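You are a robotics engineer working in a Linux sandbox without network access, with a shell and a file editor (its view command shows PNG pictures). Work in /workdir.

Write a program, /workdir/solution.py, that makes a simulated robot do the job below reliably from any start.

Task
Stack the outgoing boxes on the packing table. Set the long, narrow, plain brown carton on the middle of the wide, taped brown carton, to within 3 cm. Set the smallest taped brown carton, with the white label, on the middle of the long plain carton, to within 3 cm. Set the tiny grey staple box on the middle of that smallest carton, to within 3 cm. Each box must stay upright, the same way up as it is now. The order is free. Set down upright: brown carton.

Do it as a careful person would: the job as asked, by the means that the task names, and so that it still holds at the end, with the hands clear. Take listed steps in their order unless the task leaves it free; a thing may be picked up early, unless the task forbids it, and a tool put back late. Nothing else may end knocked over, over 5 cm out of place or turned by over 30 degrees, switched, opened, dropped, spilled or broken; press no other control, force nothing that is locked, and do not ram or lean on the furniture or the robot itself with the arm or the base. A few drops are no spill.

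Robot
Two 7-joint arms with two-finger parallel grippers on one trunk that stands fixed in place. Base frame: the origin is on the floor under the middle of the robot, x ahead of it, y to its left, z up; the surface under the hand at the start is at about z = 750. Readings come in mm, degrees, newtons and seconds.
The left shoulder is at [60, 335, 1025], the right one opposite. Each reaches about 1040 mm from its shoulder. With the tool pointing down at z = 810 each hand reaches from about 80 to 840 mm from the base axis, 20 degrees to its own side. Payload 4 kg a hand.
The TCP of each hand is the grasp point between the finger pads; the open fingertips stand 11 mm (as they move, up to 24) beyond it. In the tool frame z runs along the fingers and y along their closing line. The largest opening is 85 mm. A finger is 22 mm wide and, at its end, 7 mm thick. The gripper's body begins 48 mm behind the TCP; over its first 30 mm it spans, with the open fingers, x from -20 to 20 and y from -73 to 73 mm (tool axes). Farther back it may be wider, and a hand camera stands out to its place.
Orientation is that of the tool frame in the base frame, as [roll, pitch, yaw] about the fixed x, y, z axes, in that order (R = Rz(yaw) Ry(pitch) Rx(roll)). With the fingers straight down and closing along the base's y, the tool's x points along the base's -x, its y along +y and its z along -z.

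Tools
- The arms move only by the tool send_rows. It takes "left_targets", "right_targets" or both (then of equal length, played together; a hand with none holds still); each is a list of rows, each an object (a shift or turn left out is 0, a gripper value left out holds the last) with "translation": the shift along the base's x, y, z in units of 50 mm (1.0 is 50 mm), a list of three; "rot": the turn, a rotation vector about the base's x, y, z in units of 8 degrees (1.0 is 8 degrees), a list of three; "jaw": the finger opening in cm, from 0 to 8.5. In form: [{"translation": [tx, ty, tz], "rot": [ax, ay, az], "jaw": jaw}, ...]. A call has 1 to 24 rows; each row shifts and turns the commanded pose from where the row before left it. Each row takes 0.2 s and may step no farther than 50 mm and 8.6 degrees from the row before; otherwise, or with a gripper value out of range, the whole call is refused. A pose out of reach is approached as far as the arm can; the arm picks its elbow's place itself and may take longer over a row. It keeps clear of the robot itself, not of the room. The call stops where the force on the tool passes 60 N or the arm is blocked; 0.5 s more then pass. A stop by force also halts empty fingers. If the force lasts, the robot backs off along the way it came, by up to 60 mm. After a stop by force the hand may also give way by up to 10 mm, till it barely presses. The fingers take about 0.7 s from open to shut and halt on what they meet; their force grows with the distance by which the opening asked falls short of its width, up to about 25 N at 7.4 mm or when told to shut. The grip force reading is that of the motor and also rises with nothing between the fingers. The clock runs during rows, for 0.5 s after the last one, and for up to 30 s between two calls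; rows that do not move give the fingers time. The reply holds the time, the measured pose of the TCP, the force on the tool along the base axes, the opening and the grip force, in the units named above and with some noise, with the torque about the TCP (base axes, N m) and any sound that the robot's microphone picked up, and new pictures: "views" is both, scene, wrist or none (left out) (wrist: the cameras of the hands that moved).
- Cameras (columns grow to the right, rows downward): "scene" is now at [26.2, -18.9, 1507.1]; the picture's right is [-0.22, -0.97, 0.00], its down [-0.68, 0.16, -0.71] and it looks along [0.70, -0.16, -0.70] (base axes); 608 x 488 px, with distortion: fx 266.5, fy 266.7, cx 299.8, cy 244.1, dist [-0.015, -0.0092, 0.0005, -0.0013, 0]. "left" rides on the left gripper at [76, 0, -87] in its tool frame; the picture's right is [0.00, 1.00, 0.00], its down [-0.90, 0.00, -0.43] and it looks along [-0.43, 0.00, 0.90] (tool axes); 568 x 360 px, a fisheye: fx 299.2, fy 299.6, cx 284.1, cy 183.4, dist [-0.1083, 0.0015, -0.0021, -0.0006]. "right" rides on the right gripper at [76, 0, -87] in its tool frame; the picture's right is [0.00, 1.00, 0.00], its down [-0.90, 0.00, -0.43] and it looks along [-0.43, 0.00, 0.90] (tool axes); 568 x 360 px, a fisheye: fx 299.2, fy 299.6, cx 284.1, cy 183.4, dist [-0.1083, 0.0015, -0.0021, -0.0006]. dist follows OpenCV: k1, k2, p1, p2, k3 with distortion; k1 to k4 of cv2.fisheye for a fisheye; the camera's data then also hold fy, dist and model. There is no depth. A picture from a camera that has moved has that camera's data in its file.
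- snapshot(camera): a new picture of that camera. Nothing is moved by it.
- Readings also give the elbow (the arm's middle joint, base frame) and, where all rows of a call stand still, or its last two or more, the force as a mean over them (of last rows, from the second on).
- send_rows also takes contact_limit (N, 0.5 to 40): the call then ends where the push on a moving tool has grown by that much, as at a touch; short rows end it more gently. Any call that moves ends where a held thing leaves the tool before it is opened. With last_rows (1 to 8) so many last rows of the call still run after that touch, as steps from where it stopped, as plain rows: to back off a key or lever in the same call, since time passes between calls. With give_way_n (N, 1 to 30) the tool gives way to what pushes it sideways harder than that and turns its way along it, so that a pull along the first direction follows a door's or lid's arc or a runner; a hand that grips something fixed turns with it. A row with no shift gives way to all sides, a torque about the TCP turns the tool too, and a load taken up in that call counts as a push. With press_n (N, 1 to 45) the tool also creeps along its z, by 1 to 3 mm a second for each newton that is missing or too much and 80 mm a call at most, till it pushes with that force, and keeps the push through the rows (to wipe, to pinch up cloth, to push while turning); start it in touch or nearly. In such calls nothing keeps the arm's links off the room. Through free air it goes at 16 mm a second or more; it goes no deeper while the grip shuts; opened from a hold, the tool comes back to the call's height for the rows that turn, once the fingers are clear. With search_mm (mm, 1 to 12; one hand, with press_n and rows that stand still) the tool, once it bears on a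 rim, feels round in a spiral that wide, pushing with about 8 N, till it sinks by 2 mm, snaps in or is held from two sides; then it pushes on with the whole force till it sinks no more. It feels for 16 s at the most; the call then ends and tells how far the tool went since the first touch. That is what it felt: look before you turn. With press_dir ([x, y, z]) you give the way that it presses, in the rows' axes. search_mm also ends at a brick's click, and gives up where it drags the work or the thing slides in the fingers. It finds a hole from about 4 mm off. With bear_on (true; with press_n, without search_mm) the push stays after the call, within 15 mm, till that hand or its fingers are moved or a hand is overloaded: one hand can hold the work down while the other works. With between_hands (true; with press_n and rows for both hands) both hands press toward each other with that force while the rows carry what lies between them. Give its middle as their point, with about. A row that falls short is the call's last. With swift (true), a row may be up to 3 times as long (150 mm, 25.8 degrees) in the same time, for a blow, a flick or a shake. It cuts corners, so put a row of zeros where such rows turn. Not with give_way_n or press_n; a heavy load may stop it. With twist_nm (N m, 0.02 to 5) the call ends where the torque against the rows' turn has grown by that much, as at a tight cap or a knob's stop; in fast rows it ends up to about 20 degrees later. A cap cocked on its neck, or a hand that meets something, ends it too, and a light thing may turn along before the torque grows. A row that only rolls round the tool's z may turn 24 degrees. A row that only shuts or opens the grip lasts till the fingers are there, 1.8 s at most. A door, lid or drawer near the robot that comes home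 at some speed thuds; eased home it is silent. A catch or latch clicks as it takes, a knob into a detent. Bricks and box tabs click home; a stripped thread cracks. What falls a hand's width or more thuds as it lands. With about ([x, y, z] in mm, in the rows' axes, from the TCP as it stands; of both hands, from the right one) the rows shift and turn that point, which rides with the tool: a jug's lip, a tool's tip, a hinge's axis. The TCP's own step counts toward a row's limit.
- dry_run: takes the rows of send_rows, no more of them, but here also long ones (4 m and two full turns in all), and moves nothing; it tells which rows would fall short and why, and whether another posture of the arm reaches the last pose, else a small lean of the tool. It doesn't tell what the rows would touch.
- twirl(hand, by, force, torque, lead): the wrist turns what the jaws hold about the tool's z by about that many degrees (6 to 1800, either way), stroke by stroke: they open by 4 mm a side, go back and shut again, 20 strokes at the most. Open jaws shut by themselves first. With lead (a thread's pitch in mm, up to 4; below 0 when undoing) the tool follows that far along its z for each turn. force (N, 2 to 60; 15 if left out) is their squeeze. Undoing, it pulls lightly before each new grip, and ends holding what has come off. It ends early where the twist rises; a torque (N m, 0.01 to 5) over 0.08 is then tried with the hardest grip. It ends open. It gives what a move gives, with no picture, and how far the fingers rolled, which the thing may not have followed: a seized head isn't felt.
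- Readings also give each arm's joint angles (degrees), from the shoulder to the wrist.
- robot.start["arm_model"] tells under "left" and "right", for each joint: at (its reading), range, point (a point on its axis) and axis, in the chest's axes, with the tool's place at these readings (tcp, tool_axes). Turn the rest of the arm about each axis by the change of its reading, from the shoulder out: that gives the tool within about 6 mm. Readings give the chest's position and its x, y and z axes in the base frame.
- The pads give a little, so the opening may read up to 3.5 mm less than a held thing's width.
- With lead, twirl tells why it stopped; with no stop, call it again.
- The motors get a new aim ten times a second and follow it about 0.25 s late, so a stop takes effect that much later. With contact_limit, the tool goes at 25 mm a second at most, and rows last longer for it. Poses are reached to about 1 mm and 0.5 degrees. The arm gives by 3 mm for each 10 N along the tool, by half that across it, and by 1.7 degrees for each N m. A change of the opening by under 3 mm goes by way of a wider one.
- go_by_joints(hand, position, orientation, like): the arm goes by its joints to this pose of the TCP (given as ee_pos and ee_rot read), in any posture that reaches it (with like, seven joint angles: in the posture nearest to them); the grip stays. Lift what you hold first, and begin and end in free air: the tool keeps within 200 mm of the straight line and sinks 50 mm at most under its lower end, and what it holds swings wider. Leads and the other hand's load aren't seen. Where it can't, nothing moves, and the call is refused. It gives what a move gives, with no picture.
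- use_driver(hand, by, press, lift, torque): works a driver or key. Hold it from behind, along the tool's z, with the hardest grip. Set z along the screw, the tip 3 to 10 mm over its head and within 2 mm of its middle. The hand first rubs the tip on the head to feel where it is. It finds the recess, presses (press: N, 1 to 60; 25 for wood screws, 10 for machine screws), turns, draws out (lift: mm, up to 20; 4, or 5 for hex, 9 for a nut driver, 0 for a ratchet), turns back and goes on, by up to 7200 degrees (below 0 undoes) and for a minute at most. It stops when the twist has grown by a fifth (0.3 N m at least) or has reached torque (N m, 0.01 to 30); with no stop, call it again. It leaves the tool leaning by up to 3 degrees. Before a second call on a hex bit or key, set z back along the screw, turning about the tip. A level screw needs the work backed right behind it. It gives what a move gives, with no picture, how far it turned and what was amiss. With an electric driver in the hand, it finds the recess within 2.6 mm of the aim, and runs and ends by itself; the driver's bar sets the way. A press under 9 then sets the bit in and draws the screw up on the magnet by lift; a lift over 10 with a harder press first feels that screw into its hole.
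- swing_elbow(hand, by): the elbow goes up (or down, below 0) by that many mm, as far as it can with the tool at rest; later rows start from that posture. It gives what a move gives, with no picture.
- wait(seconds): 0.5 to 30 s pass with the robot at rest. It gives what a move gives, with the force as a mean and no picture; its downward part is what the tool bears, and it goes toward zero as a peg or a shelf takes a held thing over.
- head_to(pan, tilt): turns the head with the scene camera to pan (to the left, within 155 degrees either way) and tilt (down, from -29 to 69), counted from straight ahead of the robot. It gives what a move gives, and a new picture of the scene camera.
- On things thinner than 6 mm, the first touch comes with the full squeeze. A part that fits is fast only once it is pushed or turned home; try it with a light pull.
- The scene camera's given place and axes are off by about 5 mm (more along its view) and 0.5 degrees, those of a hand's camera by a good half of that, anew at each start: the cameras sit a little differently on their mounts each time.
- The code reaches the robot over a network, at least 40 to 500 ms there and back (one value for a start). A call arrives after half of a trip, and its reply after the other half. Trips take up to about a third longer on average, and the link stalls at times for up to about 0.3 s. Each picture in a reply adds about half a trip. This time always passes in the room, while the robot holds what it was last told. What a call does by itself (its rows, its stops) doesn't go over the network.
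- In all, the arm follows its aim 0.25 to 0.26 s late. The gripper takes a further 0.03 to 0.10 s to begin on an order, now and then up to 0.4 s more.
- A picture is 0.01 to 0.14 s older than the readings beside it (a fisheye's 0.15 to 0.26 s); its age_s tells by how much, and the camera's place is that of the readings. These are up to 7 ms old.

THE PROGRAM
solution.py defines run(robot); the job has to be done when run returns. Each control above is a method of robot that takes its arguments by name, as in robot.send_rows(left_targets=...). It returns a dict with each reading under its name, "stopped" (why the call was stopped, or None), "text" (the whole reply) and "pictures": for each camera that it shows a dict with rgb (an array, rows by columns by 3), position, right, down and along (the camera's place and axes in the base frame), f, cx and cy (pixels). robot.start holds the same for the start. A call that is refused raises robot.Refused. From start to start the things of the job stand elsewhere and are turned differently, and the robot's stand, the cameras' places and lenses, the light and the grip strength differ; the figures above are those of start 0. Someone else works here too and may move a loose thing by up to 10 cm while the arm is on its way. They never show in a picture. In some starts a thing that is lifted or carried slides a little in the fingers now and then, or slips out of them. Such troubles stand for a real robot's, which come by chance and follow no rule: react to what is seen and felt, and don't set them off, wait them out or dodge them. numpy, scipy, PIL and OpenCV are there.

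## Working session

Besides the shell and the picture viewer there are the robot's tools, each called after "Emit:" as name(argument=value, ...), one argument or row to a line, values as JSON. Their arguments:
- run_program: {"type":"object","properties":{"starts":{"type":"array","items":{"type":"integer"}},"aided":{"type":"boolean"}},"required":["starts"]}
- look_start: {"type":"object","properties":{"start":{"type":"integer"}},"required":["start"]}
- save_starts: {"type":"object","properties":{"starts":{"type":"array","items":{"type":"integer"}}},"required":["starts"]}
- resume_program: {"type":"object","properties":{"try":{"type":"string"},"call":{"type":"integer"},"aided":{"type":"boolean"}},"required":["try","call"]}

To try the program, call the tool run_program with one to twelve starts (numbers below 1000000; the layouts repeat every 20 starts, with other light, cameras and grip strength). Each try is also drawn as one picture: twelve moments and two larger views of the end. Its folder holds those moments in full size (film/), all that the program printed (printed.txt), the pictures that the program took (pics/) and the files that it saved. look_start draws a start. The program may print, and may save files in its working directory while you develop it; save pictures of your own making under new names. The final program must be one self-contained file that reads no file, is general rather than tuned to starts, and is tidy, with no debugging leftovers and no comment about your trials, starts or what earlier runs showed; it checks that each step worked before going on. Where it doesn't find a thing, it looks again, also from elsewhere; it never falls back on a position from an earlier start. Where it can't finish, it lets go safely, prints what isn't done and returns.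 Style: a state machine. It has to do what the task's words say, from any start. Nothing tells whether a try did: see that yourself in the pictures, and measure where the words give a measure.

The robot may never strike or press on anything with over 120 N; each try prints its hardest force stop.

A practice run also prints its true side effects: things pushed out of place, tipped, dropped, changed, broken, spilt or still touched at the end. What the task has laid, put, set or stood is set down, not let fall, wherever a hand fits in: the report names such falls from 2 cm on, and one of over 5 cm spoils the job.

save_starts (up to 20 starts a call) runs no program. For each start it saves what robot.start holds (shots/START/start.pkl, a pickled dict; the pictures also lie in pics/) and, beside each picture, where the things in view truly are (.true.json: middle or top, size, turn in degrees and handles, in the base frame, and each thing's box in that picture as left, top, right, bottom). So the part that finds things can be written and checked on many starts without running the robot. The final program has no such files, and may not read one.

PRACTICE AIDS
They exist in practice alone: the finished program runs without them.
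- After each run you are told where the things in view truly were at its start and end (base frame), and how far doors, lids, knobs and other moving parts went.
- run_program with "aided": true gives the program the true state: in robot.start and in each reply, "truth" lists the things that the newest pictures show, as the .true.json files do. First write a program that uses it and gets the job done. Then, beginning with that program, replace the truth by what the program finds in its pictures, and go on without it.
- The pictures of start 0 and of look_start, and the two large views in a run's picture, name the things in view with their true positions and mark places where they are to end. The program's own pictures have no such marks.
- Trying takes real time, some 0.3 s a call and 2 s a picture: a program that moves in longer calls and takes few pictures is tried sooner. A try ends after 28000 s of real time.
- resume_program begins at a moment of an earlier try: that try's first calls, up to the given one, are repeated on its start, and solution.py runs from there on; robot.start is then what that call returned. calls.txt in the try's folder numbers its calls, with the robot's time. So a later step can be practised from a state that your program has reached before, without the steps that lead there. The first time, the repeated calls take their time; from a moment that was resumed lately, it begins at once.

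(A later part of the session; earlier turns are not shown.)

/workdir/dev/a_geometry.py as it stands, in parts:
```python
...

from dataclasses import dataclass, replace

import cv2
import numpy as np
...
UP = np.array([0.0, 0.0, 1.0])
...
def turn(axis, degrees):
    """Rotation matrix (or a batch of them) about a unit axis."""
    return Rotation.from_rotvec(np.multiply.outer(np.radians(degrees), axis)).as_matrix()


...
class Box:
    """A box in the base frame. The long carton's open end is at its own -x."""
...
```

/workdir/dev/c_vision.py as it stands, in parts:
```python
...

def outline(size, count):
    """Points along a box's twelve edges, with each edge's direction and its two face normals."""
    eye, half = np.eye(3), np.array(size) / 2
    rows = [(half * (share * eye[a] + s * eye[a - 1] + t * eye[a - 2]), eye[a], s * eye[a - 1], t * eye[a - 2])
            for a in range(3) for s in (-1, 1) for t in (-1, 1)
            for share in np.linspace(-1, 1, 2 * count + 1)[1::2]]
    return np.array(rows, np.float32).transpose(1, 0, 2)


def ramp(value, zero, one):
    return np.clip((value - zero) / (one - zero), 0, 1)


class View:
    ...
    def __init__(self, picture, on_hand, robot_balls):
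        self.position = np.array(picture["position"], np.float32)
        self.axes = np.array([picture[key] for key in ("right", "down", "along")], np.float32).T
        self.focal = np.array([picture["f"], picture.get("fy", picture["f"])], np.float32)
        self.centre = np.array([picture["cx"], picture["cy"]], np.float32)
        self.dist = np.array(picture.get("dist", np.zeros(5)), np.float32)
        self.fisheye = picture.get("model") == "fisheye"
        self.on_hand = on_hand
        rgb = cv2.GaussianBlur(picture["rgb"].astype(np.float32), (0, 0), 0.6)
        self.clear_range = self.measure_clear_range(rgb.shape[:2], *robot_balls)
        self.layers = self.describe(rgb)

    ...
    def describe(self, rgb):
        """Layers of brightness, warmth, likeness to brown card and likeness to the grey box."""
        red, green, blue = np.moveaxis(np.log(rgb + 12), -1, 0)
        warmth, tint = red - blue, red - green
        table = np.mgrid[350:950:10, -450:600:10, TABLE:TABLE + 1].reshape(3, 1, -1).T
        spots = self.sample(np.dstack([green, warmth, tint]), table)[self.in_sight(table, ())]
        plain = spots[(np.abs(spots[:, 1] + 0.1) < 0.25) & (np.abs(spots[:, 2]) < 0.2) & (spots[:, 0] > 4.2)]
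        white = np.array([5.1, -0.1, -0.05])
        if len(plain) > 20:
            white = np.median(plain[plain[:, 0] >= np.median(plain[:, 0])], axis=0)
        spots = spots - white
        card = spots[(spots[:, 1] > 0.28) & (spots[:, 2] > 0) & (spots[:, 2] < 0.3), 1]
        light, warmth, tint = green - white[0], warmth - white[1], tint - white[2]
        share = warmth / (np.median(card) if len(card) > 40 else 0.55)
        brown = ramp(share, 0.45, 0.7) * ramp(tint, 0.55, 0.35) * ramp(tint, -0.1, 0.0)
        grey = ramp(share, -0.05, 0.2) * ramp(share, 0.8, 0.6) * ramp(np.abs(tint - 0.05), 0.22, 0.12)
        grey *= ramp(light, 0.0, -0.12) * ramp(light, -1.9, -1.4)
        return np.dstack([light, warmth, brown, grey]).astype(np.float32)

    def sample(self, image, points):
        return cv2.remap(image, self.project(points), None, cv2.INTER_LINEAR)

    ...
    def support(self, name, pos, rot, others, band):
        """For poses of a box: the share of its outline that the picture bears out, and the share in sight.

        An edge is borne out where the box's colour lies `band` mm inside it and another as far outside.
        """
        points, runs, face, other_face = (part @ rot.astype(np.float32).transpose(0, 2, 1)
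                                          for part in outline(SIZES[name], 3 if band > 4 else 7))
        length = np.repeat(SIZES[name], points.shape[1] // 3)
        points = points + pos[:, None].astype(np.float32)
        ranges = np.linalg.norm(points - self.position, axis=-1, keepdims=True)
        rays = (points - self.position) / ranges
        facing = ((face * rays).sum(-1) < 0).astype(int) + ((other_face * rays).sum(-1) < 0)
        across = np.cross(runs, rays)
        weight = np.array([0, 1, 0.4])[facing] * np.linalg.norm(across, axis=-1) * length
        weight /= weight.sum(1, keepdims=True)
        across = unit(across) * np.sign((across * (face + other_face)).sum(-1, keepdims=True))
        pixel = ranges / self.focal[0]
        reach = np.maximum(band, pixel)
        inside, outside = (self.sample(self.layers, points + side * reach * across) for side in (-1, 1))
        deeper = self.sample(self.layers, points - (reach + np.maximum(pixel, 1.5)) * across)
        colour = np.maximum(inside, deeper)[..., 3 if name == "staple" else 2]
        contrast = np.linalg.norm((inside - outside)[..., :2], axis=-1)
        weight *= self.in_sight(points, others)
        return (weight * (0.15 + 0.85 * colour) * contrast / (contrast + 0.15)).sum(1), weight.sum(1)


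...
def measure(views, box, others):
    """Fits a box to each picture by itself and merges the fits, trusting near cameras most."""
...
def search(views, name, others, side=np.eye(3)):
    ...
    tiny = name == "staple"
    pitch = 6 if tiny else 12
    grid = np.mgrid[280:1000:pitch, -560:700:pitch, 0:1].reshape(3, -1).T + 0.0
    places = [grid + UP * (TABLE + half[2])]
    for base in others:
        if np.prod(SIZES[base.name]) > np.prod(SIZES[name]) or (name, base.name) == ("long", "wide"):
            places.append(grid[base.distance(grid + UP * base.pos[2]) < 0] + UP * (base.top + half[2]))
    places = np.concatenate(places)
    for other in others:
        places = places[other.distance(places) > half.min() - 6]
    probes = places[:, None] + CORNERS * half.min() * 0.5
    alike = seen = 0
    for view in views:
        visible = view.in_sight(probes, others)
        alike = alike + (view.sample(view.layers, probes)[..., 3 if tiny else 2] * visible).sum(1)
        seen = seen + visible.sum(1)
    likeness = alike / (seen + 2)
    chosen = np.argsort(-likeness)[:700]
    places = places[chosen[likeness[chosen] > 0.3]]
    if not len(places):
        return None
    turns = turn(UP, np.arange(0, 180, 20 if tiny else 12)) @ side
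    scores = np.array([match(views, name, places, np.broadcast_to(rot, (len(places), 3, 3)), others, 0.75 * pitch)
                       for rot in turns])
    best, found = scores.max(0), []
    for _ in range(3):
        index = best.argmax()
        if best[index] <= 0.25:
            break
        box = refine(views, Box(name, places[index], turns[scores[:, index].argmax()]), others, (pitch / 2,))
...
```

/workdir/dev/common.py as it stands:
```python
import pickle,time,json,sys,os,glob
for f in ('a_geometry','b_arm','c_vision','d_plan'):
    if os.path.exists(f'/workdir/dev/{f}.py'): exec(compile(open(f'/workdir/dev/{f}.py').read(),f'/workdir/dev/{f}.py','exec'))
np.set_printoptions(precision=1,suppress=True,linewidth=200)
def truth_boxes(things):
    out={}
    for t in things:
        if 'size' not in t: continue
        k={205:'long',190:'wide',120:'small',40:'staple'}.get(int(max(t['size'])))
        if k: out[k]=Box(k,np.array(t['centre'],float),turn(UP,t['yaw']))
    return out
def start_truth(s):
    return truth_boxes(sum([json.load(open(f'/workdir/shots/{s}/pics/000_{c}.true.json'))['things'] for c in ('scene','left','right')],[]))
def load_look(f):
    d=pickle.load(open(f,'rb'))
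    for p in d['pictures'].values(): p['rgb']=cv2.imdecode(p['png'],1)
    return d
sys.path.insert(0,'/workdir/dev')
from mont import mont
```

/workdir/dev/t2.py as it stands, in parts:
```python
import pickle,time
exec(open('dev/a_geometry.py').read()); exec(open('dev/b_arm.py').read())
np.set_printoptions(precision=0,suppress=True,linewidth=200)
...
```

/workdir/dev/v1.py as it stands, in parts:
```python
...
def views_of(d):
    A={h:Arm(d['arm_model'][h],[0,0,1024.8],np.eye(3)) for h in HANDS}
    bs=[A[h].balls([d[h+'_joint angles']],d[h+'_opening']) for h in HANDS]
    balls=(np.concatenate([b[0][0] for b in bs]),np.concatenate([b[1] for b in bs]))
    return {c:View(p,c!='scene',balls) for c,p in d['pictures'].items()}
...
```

View /workdir/pics/w.png

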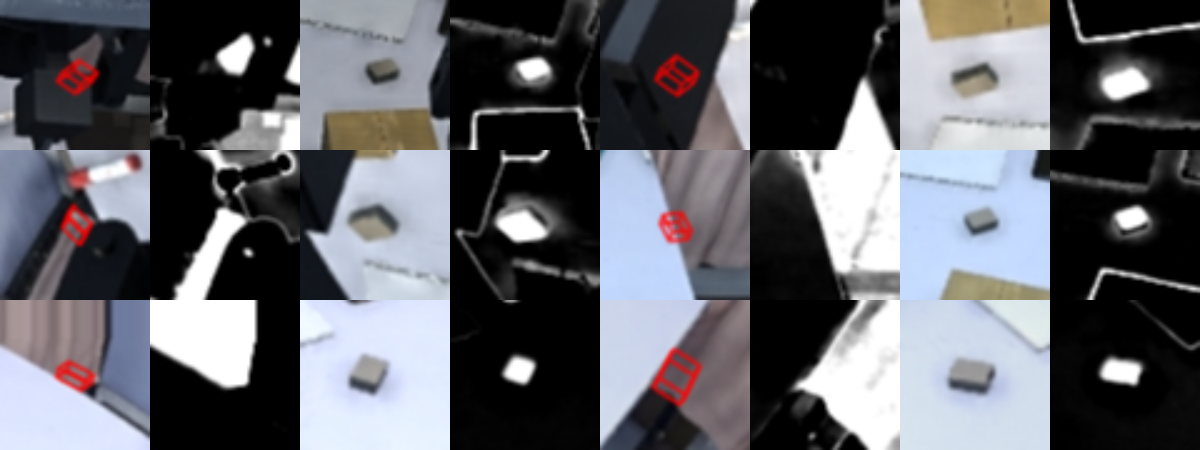

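```bash
cd /workdir; python3 - <<'E'
s=open('dev/c_vision.py').read()
s=s.replace('''        grey = ramp(share, -0.05, 0.2) * ramp(share, 0.8, 0.6) * ramp(np.abs(tint - 0.05), 0.22, 0.12)
        grey *= ramp(light, 0.0, -0.12) * ramp(light, -1.9, -1.4)
        return np.dstack([light, warmth, brown, grey]).astype(np.float32)
''','''        neutral = ramp(np.abs(tint - 0.02), 0.22, 0.12)
        grey = neutral * ramp(share - 0.3 * light, 0.1, 0.3) * ramp(share, 0.8, 0.6)
        grey *= ramp(light, 0.0, -0.12) * ramp(light, -1.9, -1.4)
        bare = neutral * ramp(share, 0.35, 0.15) * ramp(light, -0.8, -0.45)
        return np.dstack([light, warmth, np.maximum(bare, brown)]), np.dstack([brown, grey])
''')
s=s.replace('self.layers = self.describe(rgb)','self.tones, self.likeness = (part.astype(np.float32) for part in self.describe(rgb))')
s=s.replace('"""Layers of brightness, warmth, likeness to brown card and likeness to the grey box."""','"""Per pixel: brightness, warmth and being table or card; and likeness to brown card and the grey box."""')
s=s.replace('''        inside, outside = (self.sample(self.layers, points + side * reach * across) for side in (-1, 1))
        deeper = self.sample(self.layers, points - (reach + np.maximum(pixel, 1.5)) * across)
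        colour = np.maximum(inside, deeper)[..., 3 if name == "staple" else 2]
        contrast = np.linalg.norm((inside - outside)[..., :2], axis=-1)
''','''        inside, outside = (self.sample(self.tones, points + side * reach * across) for side in (-1, 1))
        contrast = np.linalg.norm((inside - outside)[..., :2], axis=-1)
        colour = self.sample(self.likeness, points - (reach + pixel) * across)[..., int(name == "staple")]
        if name == "staple":
            around = self.sample(self.tones, points + (reach + 2 * pixel) * across)[..., 2]
            colour *= np.where(facing == 1, around, 1)
''')
s=s.replace('reach = np.maximum(band, pixel)','reach = np.maximum(band, 1.3 * pixel)')
s=s.replace('''    for other in others:
        places = places[other''','''    hint = sum(view.sample(view.likeness, places[None])[0, :, int(tiny)] for view in views)
    places = places[hint > 0.3]
    for other in others:
        places = places[other''').replace("view.sample(view.likeness, places[None])[0, :, int(tiny)]","view.sample(view.likeness, places[:, None])[:, 0, int(tiny)]")
s=s.replace("view.sample(view.layers, probes)[..., 3 if tiny else 2]","view.sample(view.likeness, probes)[..., int(tiny)]")
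s=s.replace("    probes = places[:, None]","    if not len(places):\n        return None\n    probes = places[:, None]")
s=s.replace("def outline(","@lru_cache\ndef outline(")
open('dev/c_vision.py','w').write(s)
s=open('dev/a_geometry.py').read()
s=s.replace("from dataclasses import dataclass, replace\n","from dataclasses import dataclass, replace\nfrom functools import lru_cache\n")
open('dev/a_geometry.py','w').write(s)
E
cat > dev/v5.py <<'E'
exec(open('dev/v1.py').read().split("if __name__")[0])
import collections
rng=np.random.default_rng(0); S=collections.defaultdict(list)
fs=sorted(glob.glob('runs/00[45]*/look_*.pkl'))[int(sys.argv[1])::2]
for f in fs:
    d=load_look(f)
    if d['tag'].split()[0] in ('lost','lifted'): continue
    T=truth_boxes(d['truth']); V=list(views_of(d).values())
    tag=d['tag'].split()
    names=list(T) if tag[0]=='survey' else [tag[1]] if tag[0]!='over' else [{'staple':'small','long':'wide','small':'long'}[tag[1]]]
    if d['tag']=='near small': names.append('staple')
    for n in names:
        if n not in T: continue
        t=T[n]; O=[b for b in T.values() if b is not t]
        g=Box(n,t.pos+np.r_[rng.normal(0,4,2),0],turn(UP,rng.normal(0,2))@t.rot)
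        s=measure(V,g,O)
        a=rng.uniform(0,6.28); r=rng.uniform(35,90)
        w=measure(V,Box(n,t.pos+np.r_[r*np.cos(a),r*np.sin(a),0],t.rot),O)
        if np.linalg.norm(w.box.pos-t.pos)<12: w.quality=np.nan
        key=(tag[0],n,'up' if t.foot>760 else 'under' if any(o.foot>t.top-5 and np.linalg.norm(o.pos[:2]-t.pos[:2])<30 for o in O) else '')
        S[key].append((np.linalg.norm(s.box.pos-t.pos),abs(s.box.yaw-t.yaw+90)%180-90,s.quality,s.in_sight,w.quality,s.error,f))
pickle.dump(dict(S),open(f'/tmp/v5_{sys.argv[1]}.pkl','wb'))
E
cat > dev/v5s.py <<'E'
import pickle,numpy as np,collections
np.set_printoptions(precision=2,suppress=True,linewidth=200)
S=collections.defaultdict(list)
for i in (0,1):
    for k,v in pickle.load(open(f'/tmp/v5_{i}.pkl','rb')).items(): S[k]+=v
for k in sorted(S):
    A=np.array([r[:6] for r in S[k]])
    print('%-24s n%3d err'%(' '.join(k),len(A)),np.percentile(A[:,0],[50,90,100]).round(1),'yaw',np.abs(A[:,1]).max().round(1),'q',np.percentile(A[:,2],[0,10,50]),'seen',A[:,3].min().round(1),'false q',np.nanpercentile(A[:,4],[50,90,100]),S[k][A[:,2].argmin()][6][5:])
E
export OMP_NUM_THREADS=1 OPENBLAS_NUM_THREADS=1; time (python3 dev/v5.py 0 & python3 dev/v5.py 1; wait); python3 dev/v5s.py
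```

```text
hover long               n 17 err [3.9 6.8 7.6] yaw 0.6 q [0.7  0.71 0.75] seen 2.7 false q [0.22 0.38 0.41] 005_start6/look_15.pkl
hover long up            n  1 err [2.8 2.8 2.8] yaw 0.6 q [0.72 0.72 0.72] seen 2.5 false q [0.28 0.28 0.28] 005_start11/look_11.pkl
hover small under        n 18 err [3.5 5.8 6.9] yaw 0.8 q [0.49 0.52 0.66] seen 2.0 false q [0.16 0.29 0.38] 005_start14/look_23.pkl
hover staple             n 24 err [2.9 4.4 6.1] yaw 1.3 q [0.56 0.58 0.61] seen 2.2 false q [0.05 0.23 0.4 ] 005_start8/look_01.pkl
near long                n 17 err [ 4.6  8.3 10.4] yaw 4.1 q [0.5  0.63 0.73] seen 2.7 false q [0.41 0.57 0.67] 005_start5/look_07.pkl
near long up             n  1 err [7.3 7.3 7.3] yaw 1.1 q [0.74 0.74 0.74] seen 2.4 false q [0.42 0.42 0.42] 005_start11/look_12.pkl
near small under         n 18 err [3.8 7.8 8.2] yaw 0.6 q [0.44 0.6  0.68] seen 1.8 false q [0.25 0.5  0.52] 005_start14/look_24.pkl
near staple              n 24 err [2.2 3.9 7.4] yaw 1.9 q [0.55 0.56 0.61] seen 1.8 false q [0.05 0.18 0.33] 005_start8/look_02.pkl
near staple up           n 18 err [2.9 4.3 5.2] yaw 3.4 q [0.48 0.54 0.62] seen 1.3 false q [0.1  0.29 0.39] 005_start4/look_12.pkl
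over long up             n 13 err [3.5 4.7 8.6] yaw 1.0 q [0.66 0.67 0.68] seen 1.0 false q [0.33 0.42 0.52] 005_start6/look_27.pkl
over small under         n 14 err [ 2.8  9.  11.2] yaw 1.0 q [0.48 0.63 0.72] seen 1.0 false q [0.17 0.31 0.37] 005_start14/look_04.pkl
over wide under          n 15 err [ 5.1  7.8 12.5] yaw 0.9 q [0.54 0.59 0.63] seen 1.1 false q [0.28 0.48 0.56] 005_start10/look_09.pkl
survey long              n 41 err [4.8 7.2 9.9] yaw 0.6 q [0.64 0.67 0.7 ] seen 2.4 false q [0.2  0.38 0.51] 005_start2/look_00.pkl
survey long up           n 31 err [3.6 5.9 6.3] yaw 0.8 q [0.61 0.63 0.68] seen 1.6 false q [0.27 0.42 0.54] 005_start5/look_15.pkl
survey small             n 24 err [4.4 7.1 7.5] yaw 1.5 q [0.56 0.56 0.62] seen 2.6 false q [0.19 0.36 0.4 ] 004_start14/look_12.pkl
survey small under       n 36 err [3.4 5.7 6.9] yaw 1.3 q [0.48 0.55 0.61] seen 2.0 false q [0.19 0.38 0.49] 005_start14/look_14.pkl
survey small up          n 12 err [3.3 6.  7. ] yaw 1.0 q [0.61 0.62 0.65] seen 1.8 false q [0.29 0.39 0.4 ] 005_start4/look_15.pkl
survey staple            n 24 err [5.1 6.5 7.4] yaw 3.1 q [0.5  0.63 0.66] seen 2.0 false q [0.07 0.35 0.46] 005_start5/look_00.pkl
survey staple up         n 48 err [ 3.9  7.  11.6] yaw 12.2 q [0.42 0.46 0.54] seen 2.0 false q [0.2  0.36 0.41] 005_start1/look_05.pkl
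survey wide              n 41 err [5.7 7.6 7.9] yaw 0.9 q [0.62 0.63 0.67] seen 2.8 false q [0.26 0.35 0.58] 005_start5/look_00.pkl
survey wide under        n 31 err [4.1 6.7 9.9] yaw 1.3 q [0.49 0.58 0.64] seen 1.6 false q [0.19 0.27 0.5 ] 005_start5/look_15.pkl
real	2m34.706s
user	4m50.858s
sys	0m11.341s
```

```bash
cd /workdir; ls; ls dev; wc -l dev/*.py; cat dev/a_geometry.py dev/b_arm.py
```

```text
dev
pics
runs
shots
show_truth.py
solution.py
start0
a_geometry.py
b_arm.py
base.py
c_vision.py
common.py
d_plan.py
e_hand.py
f_aided.py
kin.py
mont.py
t1.py
t2.py
t3.py
t4.py
t5.py
v1.py
v2.py
v3.py
v4.py
v5.py
v5s.py
   79 dev/a_geometry.py
   89 dev/b_arm.py
   39 dev/base.py
  228 dev/c_vision.py
   19 dev/common.py
  160 dev/d_plan.py
   67 dev/e_hand.py
  113 dev/f_aided.py
   34 dev/kin.py
   15 dev/mont.py
   22 dev/t1.py
   13 dev/t2.py
   24 dev/t3.py
   14 dev/t4.py
    8 dev/t5.py
   19 dev/v1.py
   21 dev/v2.py
   13 dev/v3.py
   15 dev/v4.py
   22 dev/v5.py
    8 dev/v5s.py
 1022 total
"""Stack the outgoing boxes: long carton on wide carton, small carton on that, staple box on top."""

from dataclasses import dataclass, replace
from functools import lru_cache

import cv2
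import numpy as np
from scipy.spatial.transform import Rotation

TABLE = 750.0
UP = np.array([0.0, 0.0, 1.0])
HANDS = ("left", "right")
SIZES = {
    "wide": (190.0, 130.0, 95.0),
    "long": (205.0, 100.0, 114.0),
    "small": (120.0, 70.0, 60.0),
    "staple": (40.0, 30.0, 18.0),
}
WALL = 3.0
CORNERS = np.array([[x, y, z] for x in (-1, 1) for y in (-1, 1) for z in (-1, 1)], float)


# ---------------------------------------------------------------- geometry

def turn(axis, degrees):
    """Rotation matrix (or a batch of them) about a unit axis."""
    return Rotation.from_rotvec(np.multiply.outer(np.radians(degrees), axis)).as_matrix()


def turn_between(start, end):
    """Rotation vector, in radians, that takes one orientation to another."""
    return Rotation.from_matrix(end @ np.swapaxes(start, -1, -2)).as_rotvec()


def unit(vector):
    return vector / np.maximum(np.linalg.norm(vector, axis=-1, keepdims=True), 1e-9)


def apply(rot, vector):
    return (rot @ np.asarray(vector, float)[..., None])[..., 0]


def tool_axes(closing, pointing):
    """Tool orientation from its closing line and the direction of its fingers."""
    return np.stack([np.cross(closing, pointing), closing, pointing], axis=-1)


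@dataclass
class Box:
    """A box in the base frame. The long carton's open end is at its own -x."""
    name: str
    pos: np.ndarray
    rot: np.ndarray

    @property
    def half(self):
        return np.array(SIZES[self.name]) / 2

    @property
    def half_height(self):
        return float(np.abs(self.rot[2]) @ self.half)

    @property
    def top(self):
        return self.pos[2] + self.half_height

    @property
    def foot(self):
        return self.pos[2] - self.half_height

    @property
    def yaw(self):
        return float(np.degrees(np.arctan2(self.rot[1, 0], self.rot[0, 0])))

    def distance(self, points):
        """Signed distance of points from the box's surface."""
        over = np.abs((points - self.pos) @ self.rot) - self.half
        return np.linalg.norm(np.maximum(over, 0), axis=-1) + np.minimum(over.max(-1), 0)


# ---------------------------------------------------------------- arm model

def tip_reach(opening):
    """How far the fingertips stand beyond the TCP at this opening."""
    return 24.3 - 0.0025 * (opening - 12.0) ** 2


FINGER_BALLS = 12


def hand_balls(opening):
    """Balls (x, y, z, radius) in the tool frame that fill the hand; the fingertips come first."""
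    tip, side = tip_reach(opening), opening / 2
    balls = [(x, s * (side + 4), tip - z, 4) for s in (-1, 1) for x in (-7, 7) for z in (4, 16, 28)]
    for s in (-1, 1):
        balls += [(0, s * (side + 12), tip - 44, 16), (0, s * (side + 14), tip - 60, 19)]
        balls += [(0, s * y, z, 24) for y in (14, 36, 55) for z in (-66, -86)]
        balls += [(55, s * 28, -160, 26)]
    balls += [(0, 0, -108, 45), (82, 0, -100, 26), (55, 0, -115, 24)]
    balls += [(0, 0, z, 47) for z in (-140, -180, -220, -265, -310)]
    return np.array(balls, float)


class Arm:
    """Kinematics of one arm, for whole batches of postures."""

    def __init__(self, model, chest, chest_axes):
        axes = np.array(chest_axes, float)
        self.at = np.array(model["at"], float)
        self.low, self.high = np.array(model["range"], float).T
        self.points = np.array(model["point"]) @ axes + chest
        self.axes = unit(np.array(model["axis"]) @ axes)
        self.tcp = np.array(model["tcp"]) @ axes + chest
        self.tool = Rotation.from_matrix((np.array(model["tool_axes"]) @ axes).T).as_matrix()
        self.shoulder = self.points[1]

    def forward(self, joints):
        """TCP positions, tool orientations, and every joint's point and axis."""
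        joints = np.atleast_2d(joints)
        rot, shift = np.tile(np.eye(3), (len(joints), 1, 1)), np.zeros((len(joints), 3))
        points, axes = np.empty((2, len(joints), 7, 3))
        for j in range(7):
            points[:, j], axes[:, j] = rot @ self.points[j] + shift, rot @ self.axes[j]
            rot = rot @ turn(self.axes[j], joints[:, j] - self.at[j])
            shift = points[:, j] - rot @ self.points[j]
        return rot @ self.tcp + shift, rot @ self.tool, points, axes

    def solve(self, joints, pos, rot, rounds):
        """Least joint motion towards tool poses, as the robot moves; gives joints and miss in mm."""
        joints, lever = np.array(np.atleast_2d(joints), float), 300.0
        for _ in range(rounds):
            at, facing, points, axes = self.forward(joints)
            error = np.hstack([(pos - at) / lever, turn_between(facing, rot)])
            jac = np.concatenate([np.cross(axes, at[:, None] - points) / lever, axes], axis=2)
            normal = jac.transpose(0, 2, 1) @ jac + 1e-3 * np.eye(6)
            step = (jac @ np.linalg.solve(normal, error[..., None]))[..., 0]
            joints += np.degrees(step / np.maximum(1, np.abs(step).max(1, keepdims=True) / 0.3))
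        return joints, np.linalg.norm(error, axis=1) * lever

    def postures(self, pos, rot, swivel):
        """Elbow-up postures for tool poses, the upper arm swung sideways by about `swivel`."""
        reach = pos - 310 * rot[..., 2] - self.shoulder
        bearing = np.degrees(np.arctan2(reach[:, 1], reach[:, 0]))
        span = np.clip(np.linalg.norm(reach, axis=1), 200, 730)
        bend = np.arccos((span ** 2 - 421 ** 2 - 314 ** 2) / (2 * 421 * 314))
        rise = np.arcsin(np.clip(reach[:, 2] / span, -1, 1)) + np.arcsin(314 * np.sin(bend) / span)
        joints = np.zeros((len(pos), 7))
        joints[:, 0] = (bearing + swivel) * np.sign(self.axes[0, 2])
        joints[:, 1], joints[:, 3], joints[:, 5] = 90 - np.degrees(rise), np.degrees(bend), 60
        facing, _, axes = self.forward(joints)[1:]
        joints[:, 6] = np.degrees((turn_between(facing, rot) * axes[:, 6]).sum(1))
        joints, miss = self.solve(joints, pos, rot, 20)
        return (joints + 180) % 360 - 180, miss

    def slack(self, joints):
        """Degrees left to the nearest joint limit, or to the stretched-out arm."""
        to_limit = np.minimum(joints - self.low, self.high - joints).min(1)
        return np.minimum(to_limit, (joints[:, 3] - 12) / 2)

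    def balls(self, joints, opening):
        """Centres and radii of balls that fill the hand and the arm."""
        pos, rot, points, _ = self.forward(joints)
        hand = hand_balls(opening)
        share = np.linspace(0, 1, 7)[:-1, None]
        limbs = [points[:, a, None] + share * (points[:, a + 2] - points[:, a])[:, None] for a in (1, 3)]
        centres = np.concatenate([pos[:, None] + hand[:, :3] @ rot.transpose(0, 2, 1), *limbs], axis=1)
        return centres, np.r_[hand[:, 3], np.full(2 * len(share), 52.0)]
```

```bash
cd /workdir; cat dev/c_vision.py
```

```text
# ---------------------------------------------------------------- vision

@lru_cache
def outline(size, count):
    """Points along a box's twelve edges, with each edge's direction and its two face normals."""
    eye, half = np.eye(3), np.array(size) / 2
    rows = [(half * (share * eye[a] + s * eye[a - 1] + t * eye[a - 2]), eye[a], s * eye[a - 1], t * eye[a - 2])
            for a in range(3) for s in (-1, 1) for t in (-1, 1)
            for share in np.linspace(-1, 1, 2 * count + 1)[1::2]]
    return np.array(rows, np.float32).transpose(1, 0, 2)


def ramp(value, zero, one):
    return np.clip((value - zero) / (one - zero), 0, 1)


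class View:
    """One picture: its camera model, its colours, and what the robot itself hides in it."""

    def __init__(self, picture, on_hand, robot_balls):
        self.position = np.array(picture["position"], np.float32)
        self.axes = np.array([picture[key] for key in ("right", "down", "along")], np.float32).T
        self.focal = np.array([picture["f"], picture.get("fy", picture["f"])], np.float32)
        self.centre = np.array([picture["cx"], picture["cy"]], np.float32)
        self.dist = np.array(picture.get("dist", np.zeros(5)), np.float32)
        self.fisheye = picture.get("model") == "fisheye"
        self.on_hand = on_hand
        rgb = cv2.GaussianBlur(picture["rgb"].astype(np.float32), (0, 0), 0.6)
        self.clear_range = self.measure_clear_range(rgb.shape[:2], *robot_balls)
        self.tones, self.likeness = (part.astype(np.float32) for part in self.describe(rgb))

    def project(self, points):
        x, y, z = np.moveaxis((points - self.position) @ self.axes, -1, 0)
        if self.fisheye:
            radius = np.hypot(x, y) + 1e-6
            angle = np.minimum(np.arctan2(radius, z), 1.5)
            scale = angle * np.polyval(np.r_[self.dist[3::-1], 1], angle ** 2) / radius
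            x, y = x * scale, y * scale
        else:
            k1, k2, p1, p2, k3 = self.dist
            x, y = (np.clip(part / np.maximum(z, 1e-3), -1.6, 1.6) for part in (x, y))
            r2 = x * x + y * y
            scale = 1 + r2 * (k1 + r2 * (k2 + r2 * k3))
            x, y = (x * scale + 2 * p1 * x * y + p2 * (r2 + 2 * x * x),
                    y * scale + 2 * p2 * x * y + p1 * (r2 + 2 * y * y))
        return (np.stack([x, y], axis=-1) * self.focal + self.centre).astype(np.float32)

    def measure_clear_range(self, shape, centres, radii):
        """For each pixel, how far the camera sees before the robot is in the way."""
        rows, columns = np.mgrid[2:shape[0]:4, 2:shape[1]:4]
        pixels = np.stack([columns, rows], axis=-1).reshape(-1, 1, 2).astype(np.float64)
        (fx, fy), (cx, cy) = self.focal, self.centre
        matrix = np.array([[fx, 0, cx], [0, fy, cy], [0, 0, 1]], float)
        undistort = cv2.fisheye.undistortPoints if self.fisheye else cv2.undistortPoints
        flat = undistort(pixels, matrix, self.dist.astype(float))[:, 0]
        rays = unit(np.c_[flat, np.ones(len(flat))]) @ self.axes.T
        offsets = centres - self.position
        ranges = np.linalg.norm(offsets, axis=1)
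        radii = radii + 3 + ranges * 0.008
        along = rays @ offsets.T
        hit = (along > 0) & (ranges ** 2 - along ** 2 < radii ** 2) & (ranges > radii + 22)
        clear = np.where(hit, ranges, 1e4).min(1)
        if self.fisheye:
            clear[np.linalg.norm(pixels[:, 0] - self.centre, axis=1) > 0.92 * fx] = 0
        return cv2.resize(clear.reshape(rows.shape).astype(np.float32), shape[::-1], interpolation=cv2.INTER_NEAREST)

    def describe(self, rgb):
        """Per pixel: brightness, warmth and being table or card; and likeness to brown card and the grey box."""
        red, green, blue = np.moveaxis(np.log(rgb + 12), -1, 0)
        warmth, tint = red - blue, red - green
        table = np.mgrid[350:950:10, -450:600:10, TABLE:TABLE + 1].reshape(3, 1, -1).T
        spots = self.sample(np.dstack([green, warmth, tint]), table)[self.in_sight(table, ())]
        plain = spots[(np.abs(spots[:, 1] + 0.1) < 0.25) & (np.abs(spots[:, 2]) < 0.2) & (spots[:, 0] > 4.2)]
        white = np.array([5.1, -0.1, -0.05])
        if len(plain) > 20:
            white = np.median(plain[plain[:, 0] >= np.median(plain[:, 0])], axis=0)
        spots = spots - white
        card = spots[(spots[:, 1] > 0.28) & (spots[:, 2] > 0) & (spots[:, 2] < 0.3), 1]
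        light, warmth, tint = green - white[0], warmth - white[1], tint - white[2]
        share = warmth / (np.median(card) if len(card) > 40 else 0.55)
        brown = ramp(share, 0.45, 0.7) * ramp(tint, 0.55, 0.35) * ramp(tint, -0.1, 0.0)
        neutral = ramp(np.abs(tint - 0.02), 0.22, 0.12)
        grey = neutral * ramp(share - 0.3 * light, 0.1, 0.3) * ramp(share, 0.8, 0.6)
        grey *= ramp(light, 0.0, -0.12) * ramp(light, -1.9, -1.4)
        bare = neutral * ramp(share, 0.35, 0.15) * ramp(light, -0.8, -0.45)
        return np.dstack([light, warmth, np.maximum(bare, brown)]), np.dstack([brown, grey])

    def sample(self, image, points):
        return cv2.remap(image, self.project(points), None, cv2.INTER_LINEAR)

    def in_sight(self, points, boxes):
        """Which points lie in the picture, with neither the robot nor one of the boxes before them."""
        rays = points - self.position
        clear = self.sample(self.clear_range, points) > np.linalg.norm(rays, axis=-1)
        for box in boxes:
            eye, way = (self.position - box.pos) @ box.rot, rays @ box.rot.astype(np.float32) + 1e-6
            middle, spread = -eye / way, (box.half + [1.5, 1.5, -1.5]) / np.abs(way)
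            enter, leave = (middle - spread).max(-1), (middle + spread).min(-1)
            clear &= (enter > leave) | (enter > 1) | (leave < 0)
        return clear

    def error(self, pos):
        """How far off, in mm, the camera's mount may make a thing at this place look."""
        distance = np.linalg.norm(pos - self.position)
        return 1.5 + 0.006 * distance if self.on_hand else 5 + 0.008 * distance

    def support(self, name, pos, rot, others, band):
        """For poses of a box: the share of its outline that the picture bears out, and the share in sight.

        An edge is borne out where the box's colour lies `band` mm inside it and another as far outside.
        """
        points, runs, face, other_face = (part @ rot.astype(np.float32).transpose(0, 2, 1)
                                          for part in outline(SIZES[name], 3 if band > 4 else 7))
        length = np.repeat(SIZES[name], points.shape[1] // 3)
        points = points + pos[:, None].astype(np.float32)
        ranges = np.linalg.norm(points - self.position, axis=-1, keepdims=True)
        rays = (points - self.position) / ranges
        facing = ((face * rays).sum(-1) < 0).astype(int) + ((other_face * rays).sum(-1) < 0)
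        across = np.cross(runs, rays)
        weight = np.array([0, 1, 0.4])[facing] * np.linalg.norm(across, axis=-1) * length
        weight /= weight.sum(1, keepdims=True)
        across = unit(across) * np.sign((across * (face + other_face)).sum(-1, keepdims=True))
        pixel = ranges / self.focal[0]
        reach = np.maximum(band, 1.3 * pixel)
        inside, outside = (self.sample(self.tones, points + side * reach * across) for side in (-1, 1))
        contrast = np.linalg.norm((inside - outside)[..., :2], axis=-1)
        colour = self.sample(self.likeness, points - (reach + pixel) * across)[..., int(name == "staple")]
        if name == "staple":
            around = self.sample(self.tones, points + (reach + 2 * pixel) * across)[..., 2]
            colour *= np.where(facing == 1, around, 1)
        weight *= self.in_sight(points, others)
        return (weight * (0.15 + 0.85 * colour) * contrast / (contrast + 0.15)).sum(1), weight.sum(1)


def match(views, name, pos, rot, others, band):
    """How well poses of a box agree with the pictures, from 0 to 1."""
    borne_out, in_sight = np.sum([view.support(name, pos, rot, others, band) for view in views], axis=0)
    return borne_out / (in_sight + 0.1)


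def refine(views, box, others, steps, lift=False):
    """Shifts and turns a box, in ever finer steps, to where it fits the pictures best."""
    start, arm = box.pos, np.linalg.norm(box.half[:2])
    moves = np.stack(np.meshgrid(*[(0, -1, 1)] * 3, (0, -1, 1) if lift else (0,)), axis=-1).reshape(-1, 4)
    for step in steps:
        for _ in range(6):
            pos = box.pos + step * moves[:, [0, 1, 3]]
            rot = turn(UP, np.degrees(step * moves[:, 2] / arm)) @ box.rot
            scores = match(views, box.name, pos, rot, others, 1.4 * step)
            scores -= (((pos - start) / [150, 150, 40]) ** 2).sum(1)
            best = scores.argmax()
            box = Box(box.name, pos[best], rot[best])
            if best == 0:
                break
    return box


@dataclass
class Sighting:
    box: Box
    quality: float
    in_sight: float
    error: float


def measure(views, box, others):
    """Fits a box to each picture by itself and merges the fits, trusting near cameras most."""
    fits = []
    for view in views:
        pixel = np.linalg.norm(box.pos - view.position) / view.focal[0]
        if view.support(box.name, box.pos[None], box.rot[None], others, 2)[1][0] < 0.25:
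            continue
        steps = [step for step in (5, 2.5, 1.2, 0.6) if step > 0.3 * pixel]
        fit = refine([view], box, others, steps, lift=True)
        borne_out, in_sight = np.ravel(view.support(box.name, fit.pos[None], fit.rot[None], others, 1.5))
        fits.append((*fit.pos[:2], turn_between(box.rot, fit.rot)[2], borne_out / (in_sight + 0.03), in_sight,
                     (in_sight / np.hypot(view.error(box.pos), 0.5 * pixel)) ** 2 + 1e-9))
    if not fits:
        return Sighting(box, 0.0, 0.0, np.inf)
    x, y, swing, quality, in_sight, weight = np.array(fits).T
    trust = weight * quality ** 4 + 1e-12
    pos = np.r_[np.average([x, y], axis=1, weights=trust), box.pos[2]]
    rot = turn(UP, np.degrees(np.average(swing, weights=trust))) @ box.rot
    return Sighting(Box(box.name, pos, rot), np.average(quality, weights=weight), in_sight.sum(), weight.sum() ** -0.5)


def search(views, name, others, side=np.eye(3)):
    """Looks for a box, lying on the given side, all over the table and on top of larger boxes."""
    half = np.abs(side) @ SIZES[name] / 2
    tiny = name == "staple"
    pitch = 6 if tiny else 12
    grid = np.mgrid[280:1000:pitch, -560:700:pitch, 0:1].reshape(3, -1).T + 0.0
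    places = [grid + UP * (TABLE + half[2])]
    for base in others:
        if np.prod(SIZES[base.name]) > np.prod(SIZES[name]) or (name, base.name) == ("long", "wide"):
            places.append(grid[base.distance(grid + UP * base.pos[2]) < 0] + UP * (base.top + half[2]))
    places = np.concatenate(places)
    hint = sum(view.sample(view.likeness, places[:, None])[:, 0, int(tiny)] for view in views)
    places = places[hint > 0.3]
    for other in others:
        places = places[other.distance(places) > half.min() - 6]
    if not len(places):
        return None
    probes = places[:, None] + CORNERS * half.min() * 0.5
    alike = seen = 0
    for view in views:
        visible = view.in_sight(probes, others)
        alike = alike + (view.sample(view.likeness, probes)[..., int(tiny)] * visible).sum(1)
        seen = seen + visible.sum(1)
    likeness = alike / (seen + 2)
    chosen = np.argsort(-likeness)[:700]
    places = places[chosen[likeness[chosen] > 0.3]]
    if not len(places):
        return None
    turns = turn(UP, np.arange(0, 180, 20 if tiny else 12)) @ side
    scores = np.array([match(views, name, places, np.broadcast_to(rot, (len(places), 3, 3)), others, 0.75 * pitch)
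                       for rot in turns])
    best, found = scores.max(0), []
    for _ in range(3):
        index = best.argmax()
        if best[index] <= 0.25:
            break
        box = refine(views, Box(name, places[index], turns[scores[:, index].argmax()]), others, (pitch / 2,))
        found.append(measure(views, box, others))
        best[np.linalg.norm(places - places[index], axis=1) < 2.5 * pitch] = 0
    return max(found, key=lambda seen: seen.quality * seen.in_sight / (seen.in_sight + 0.15), default=None)
```

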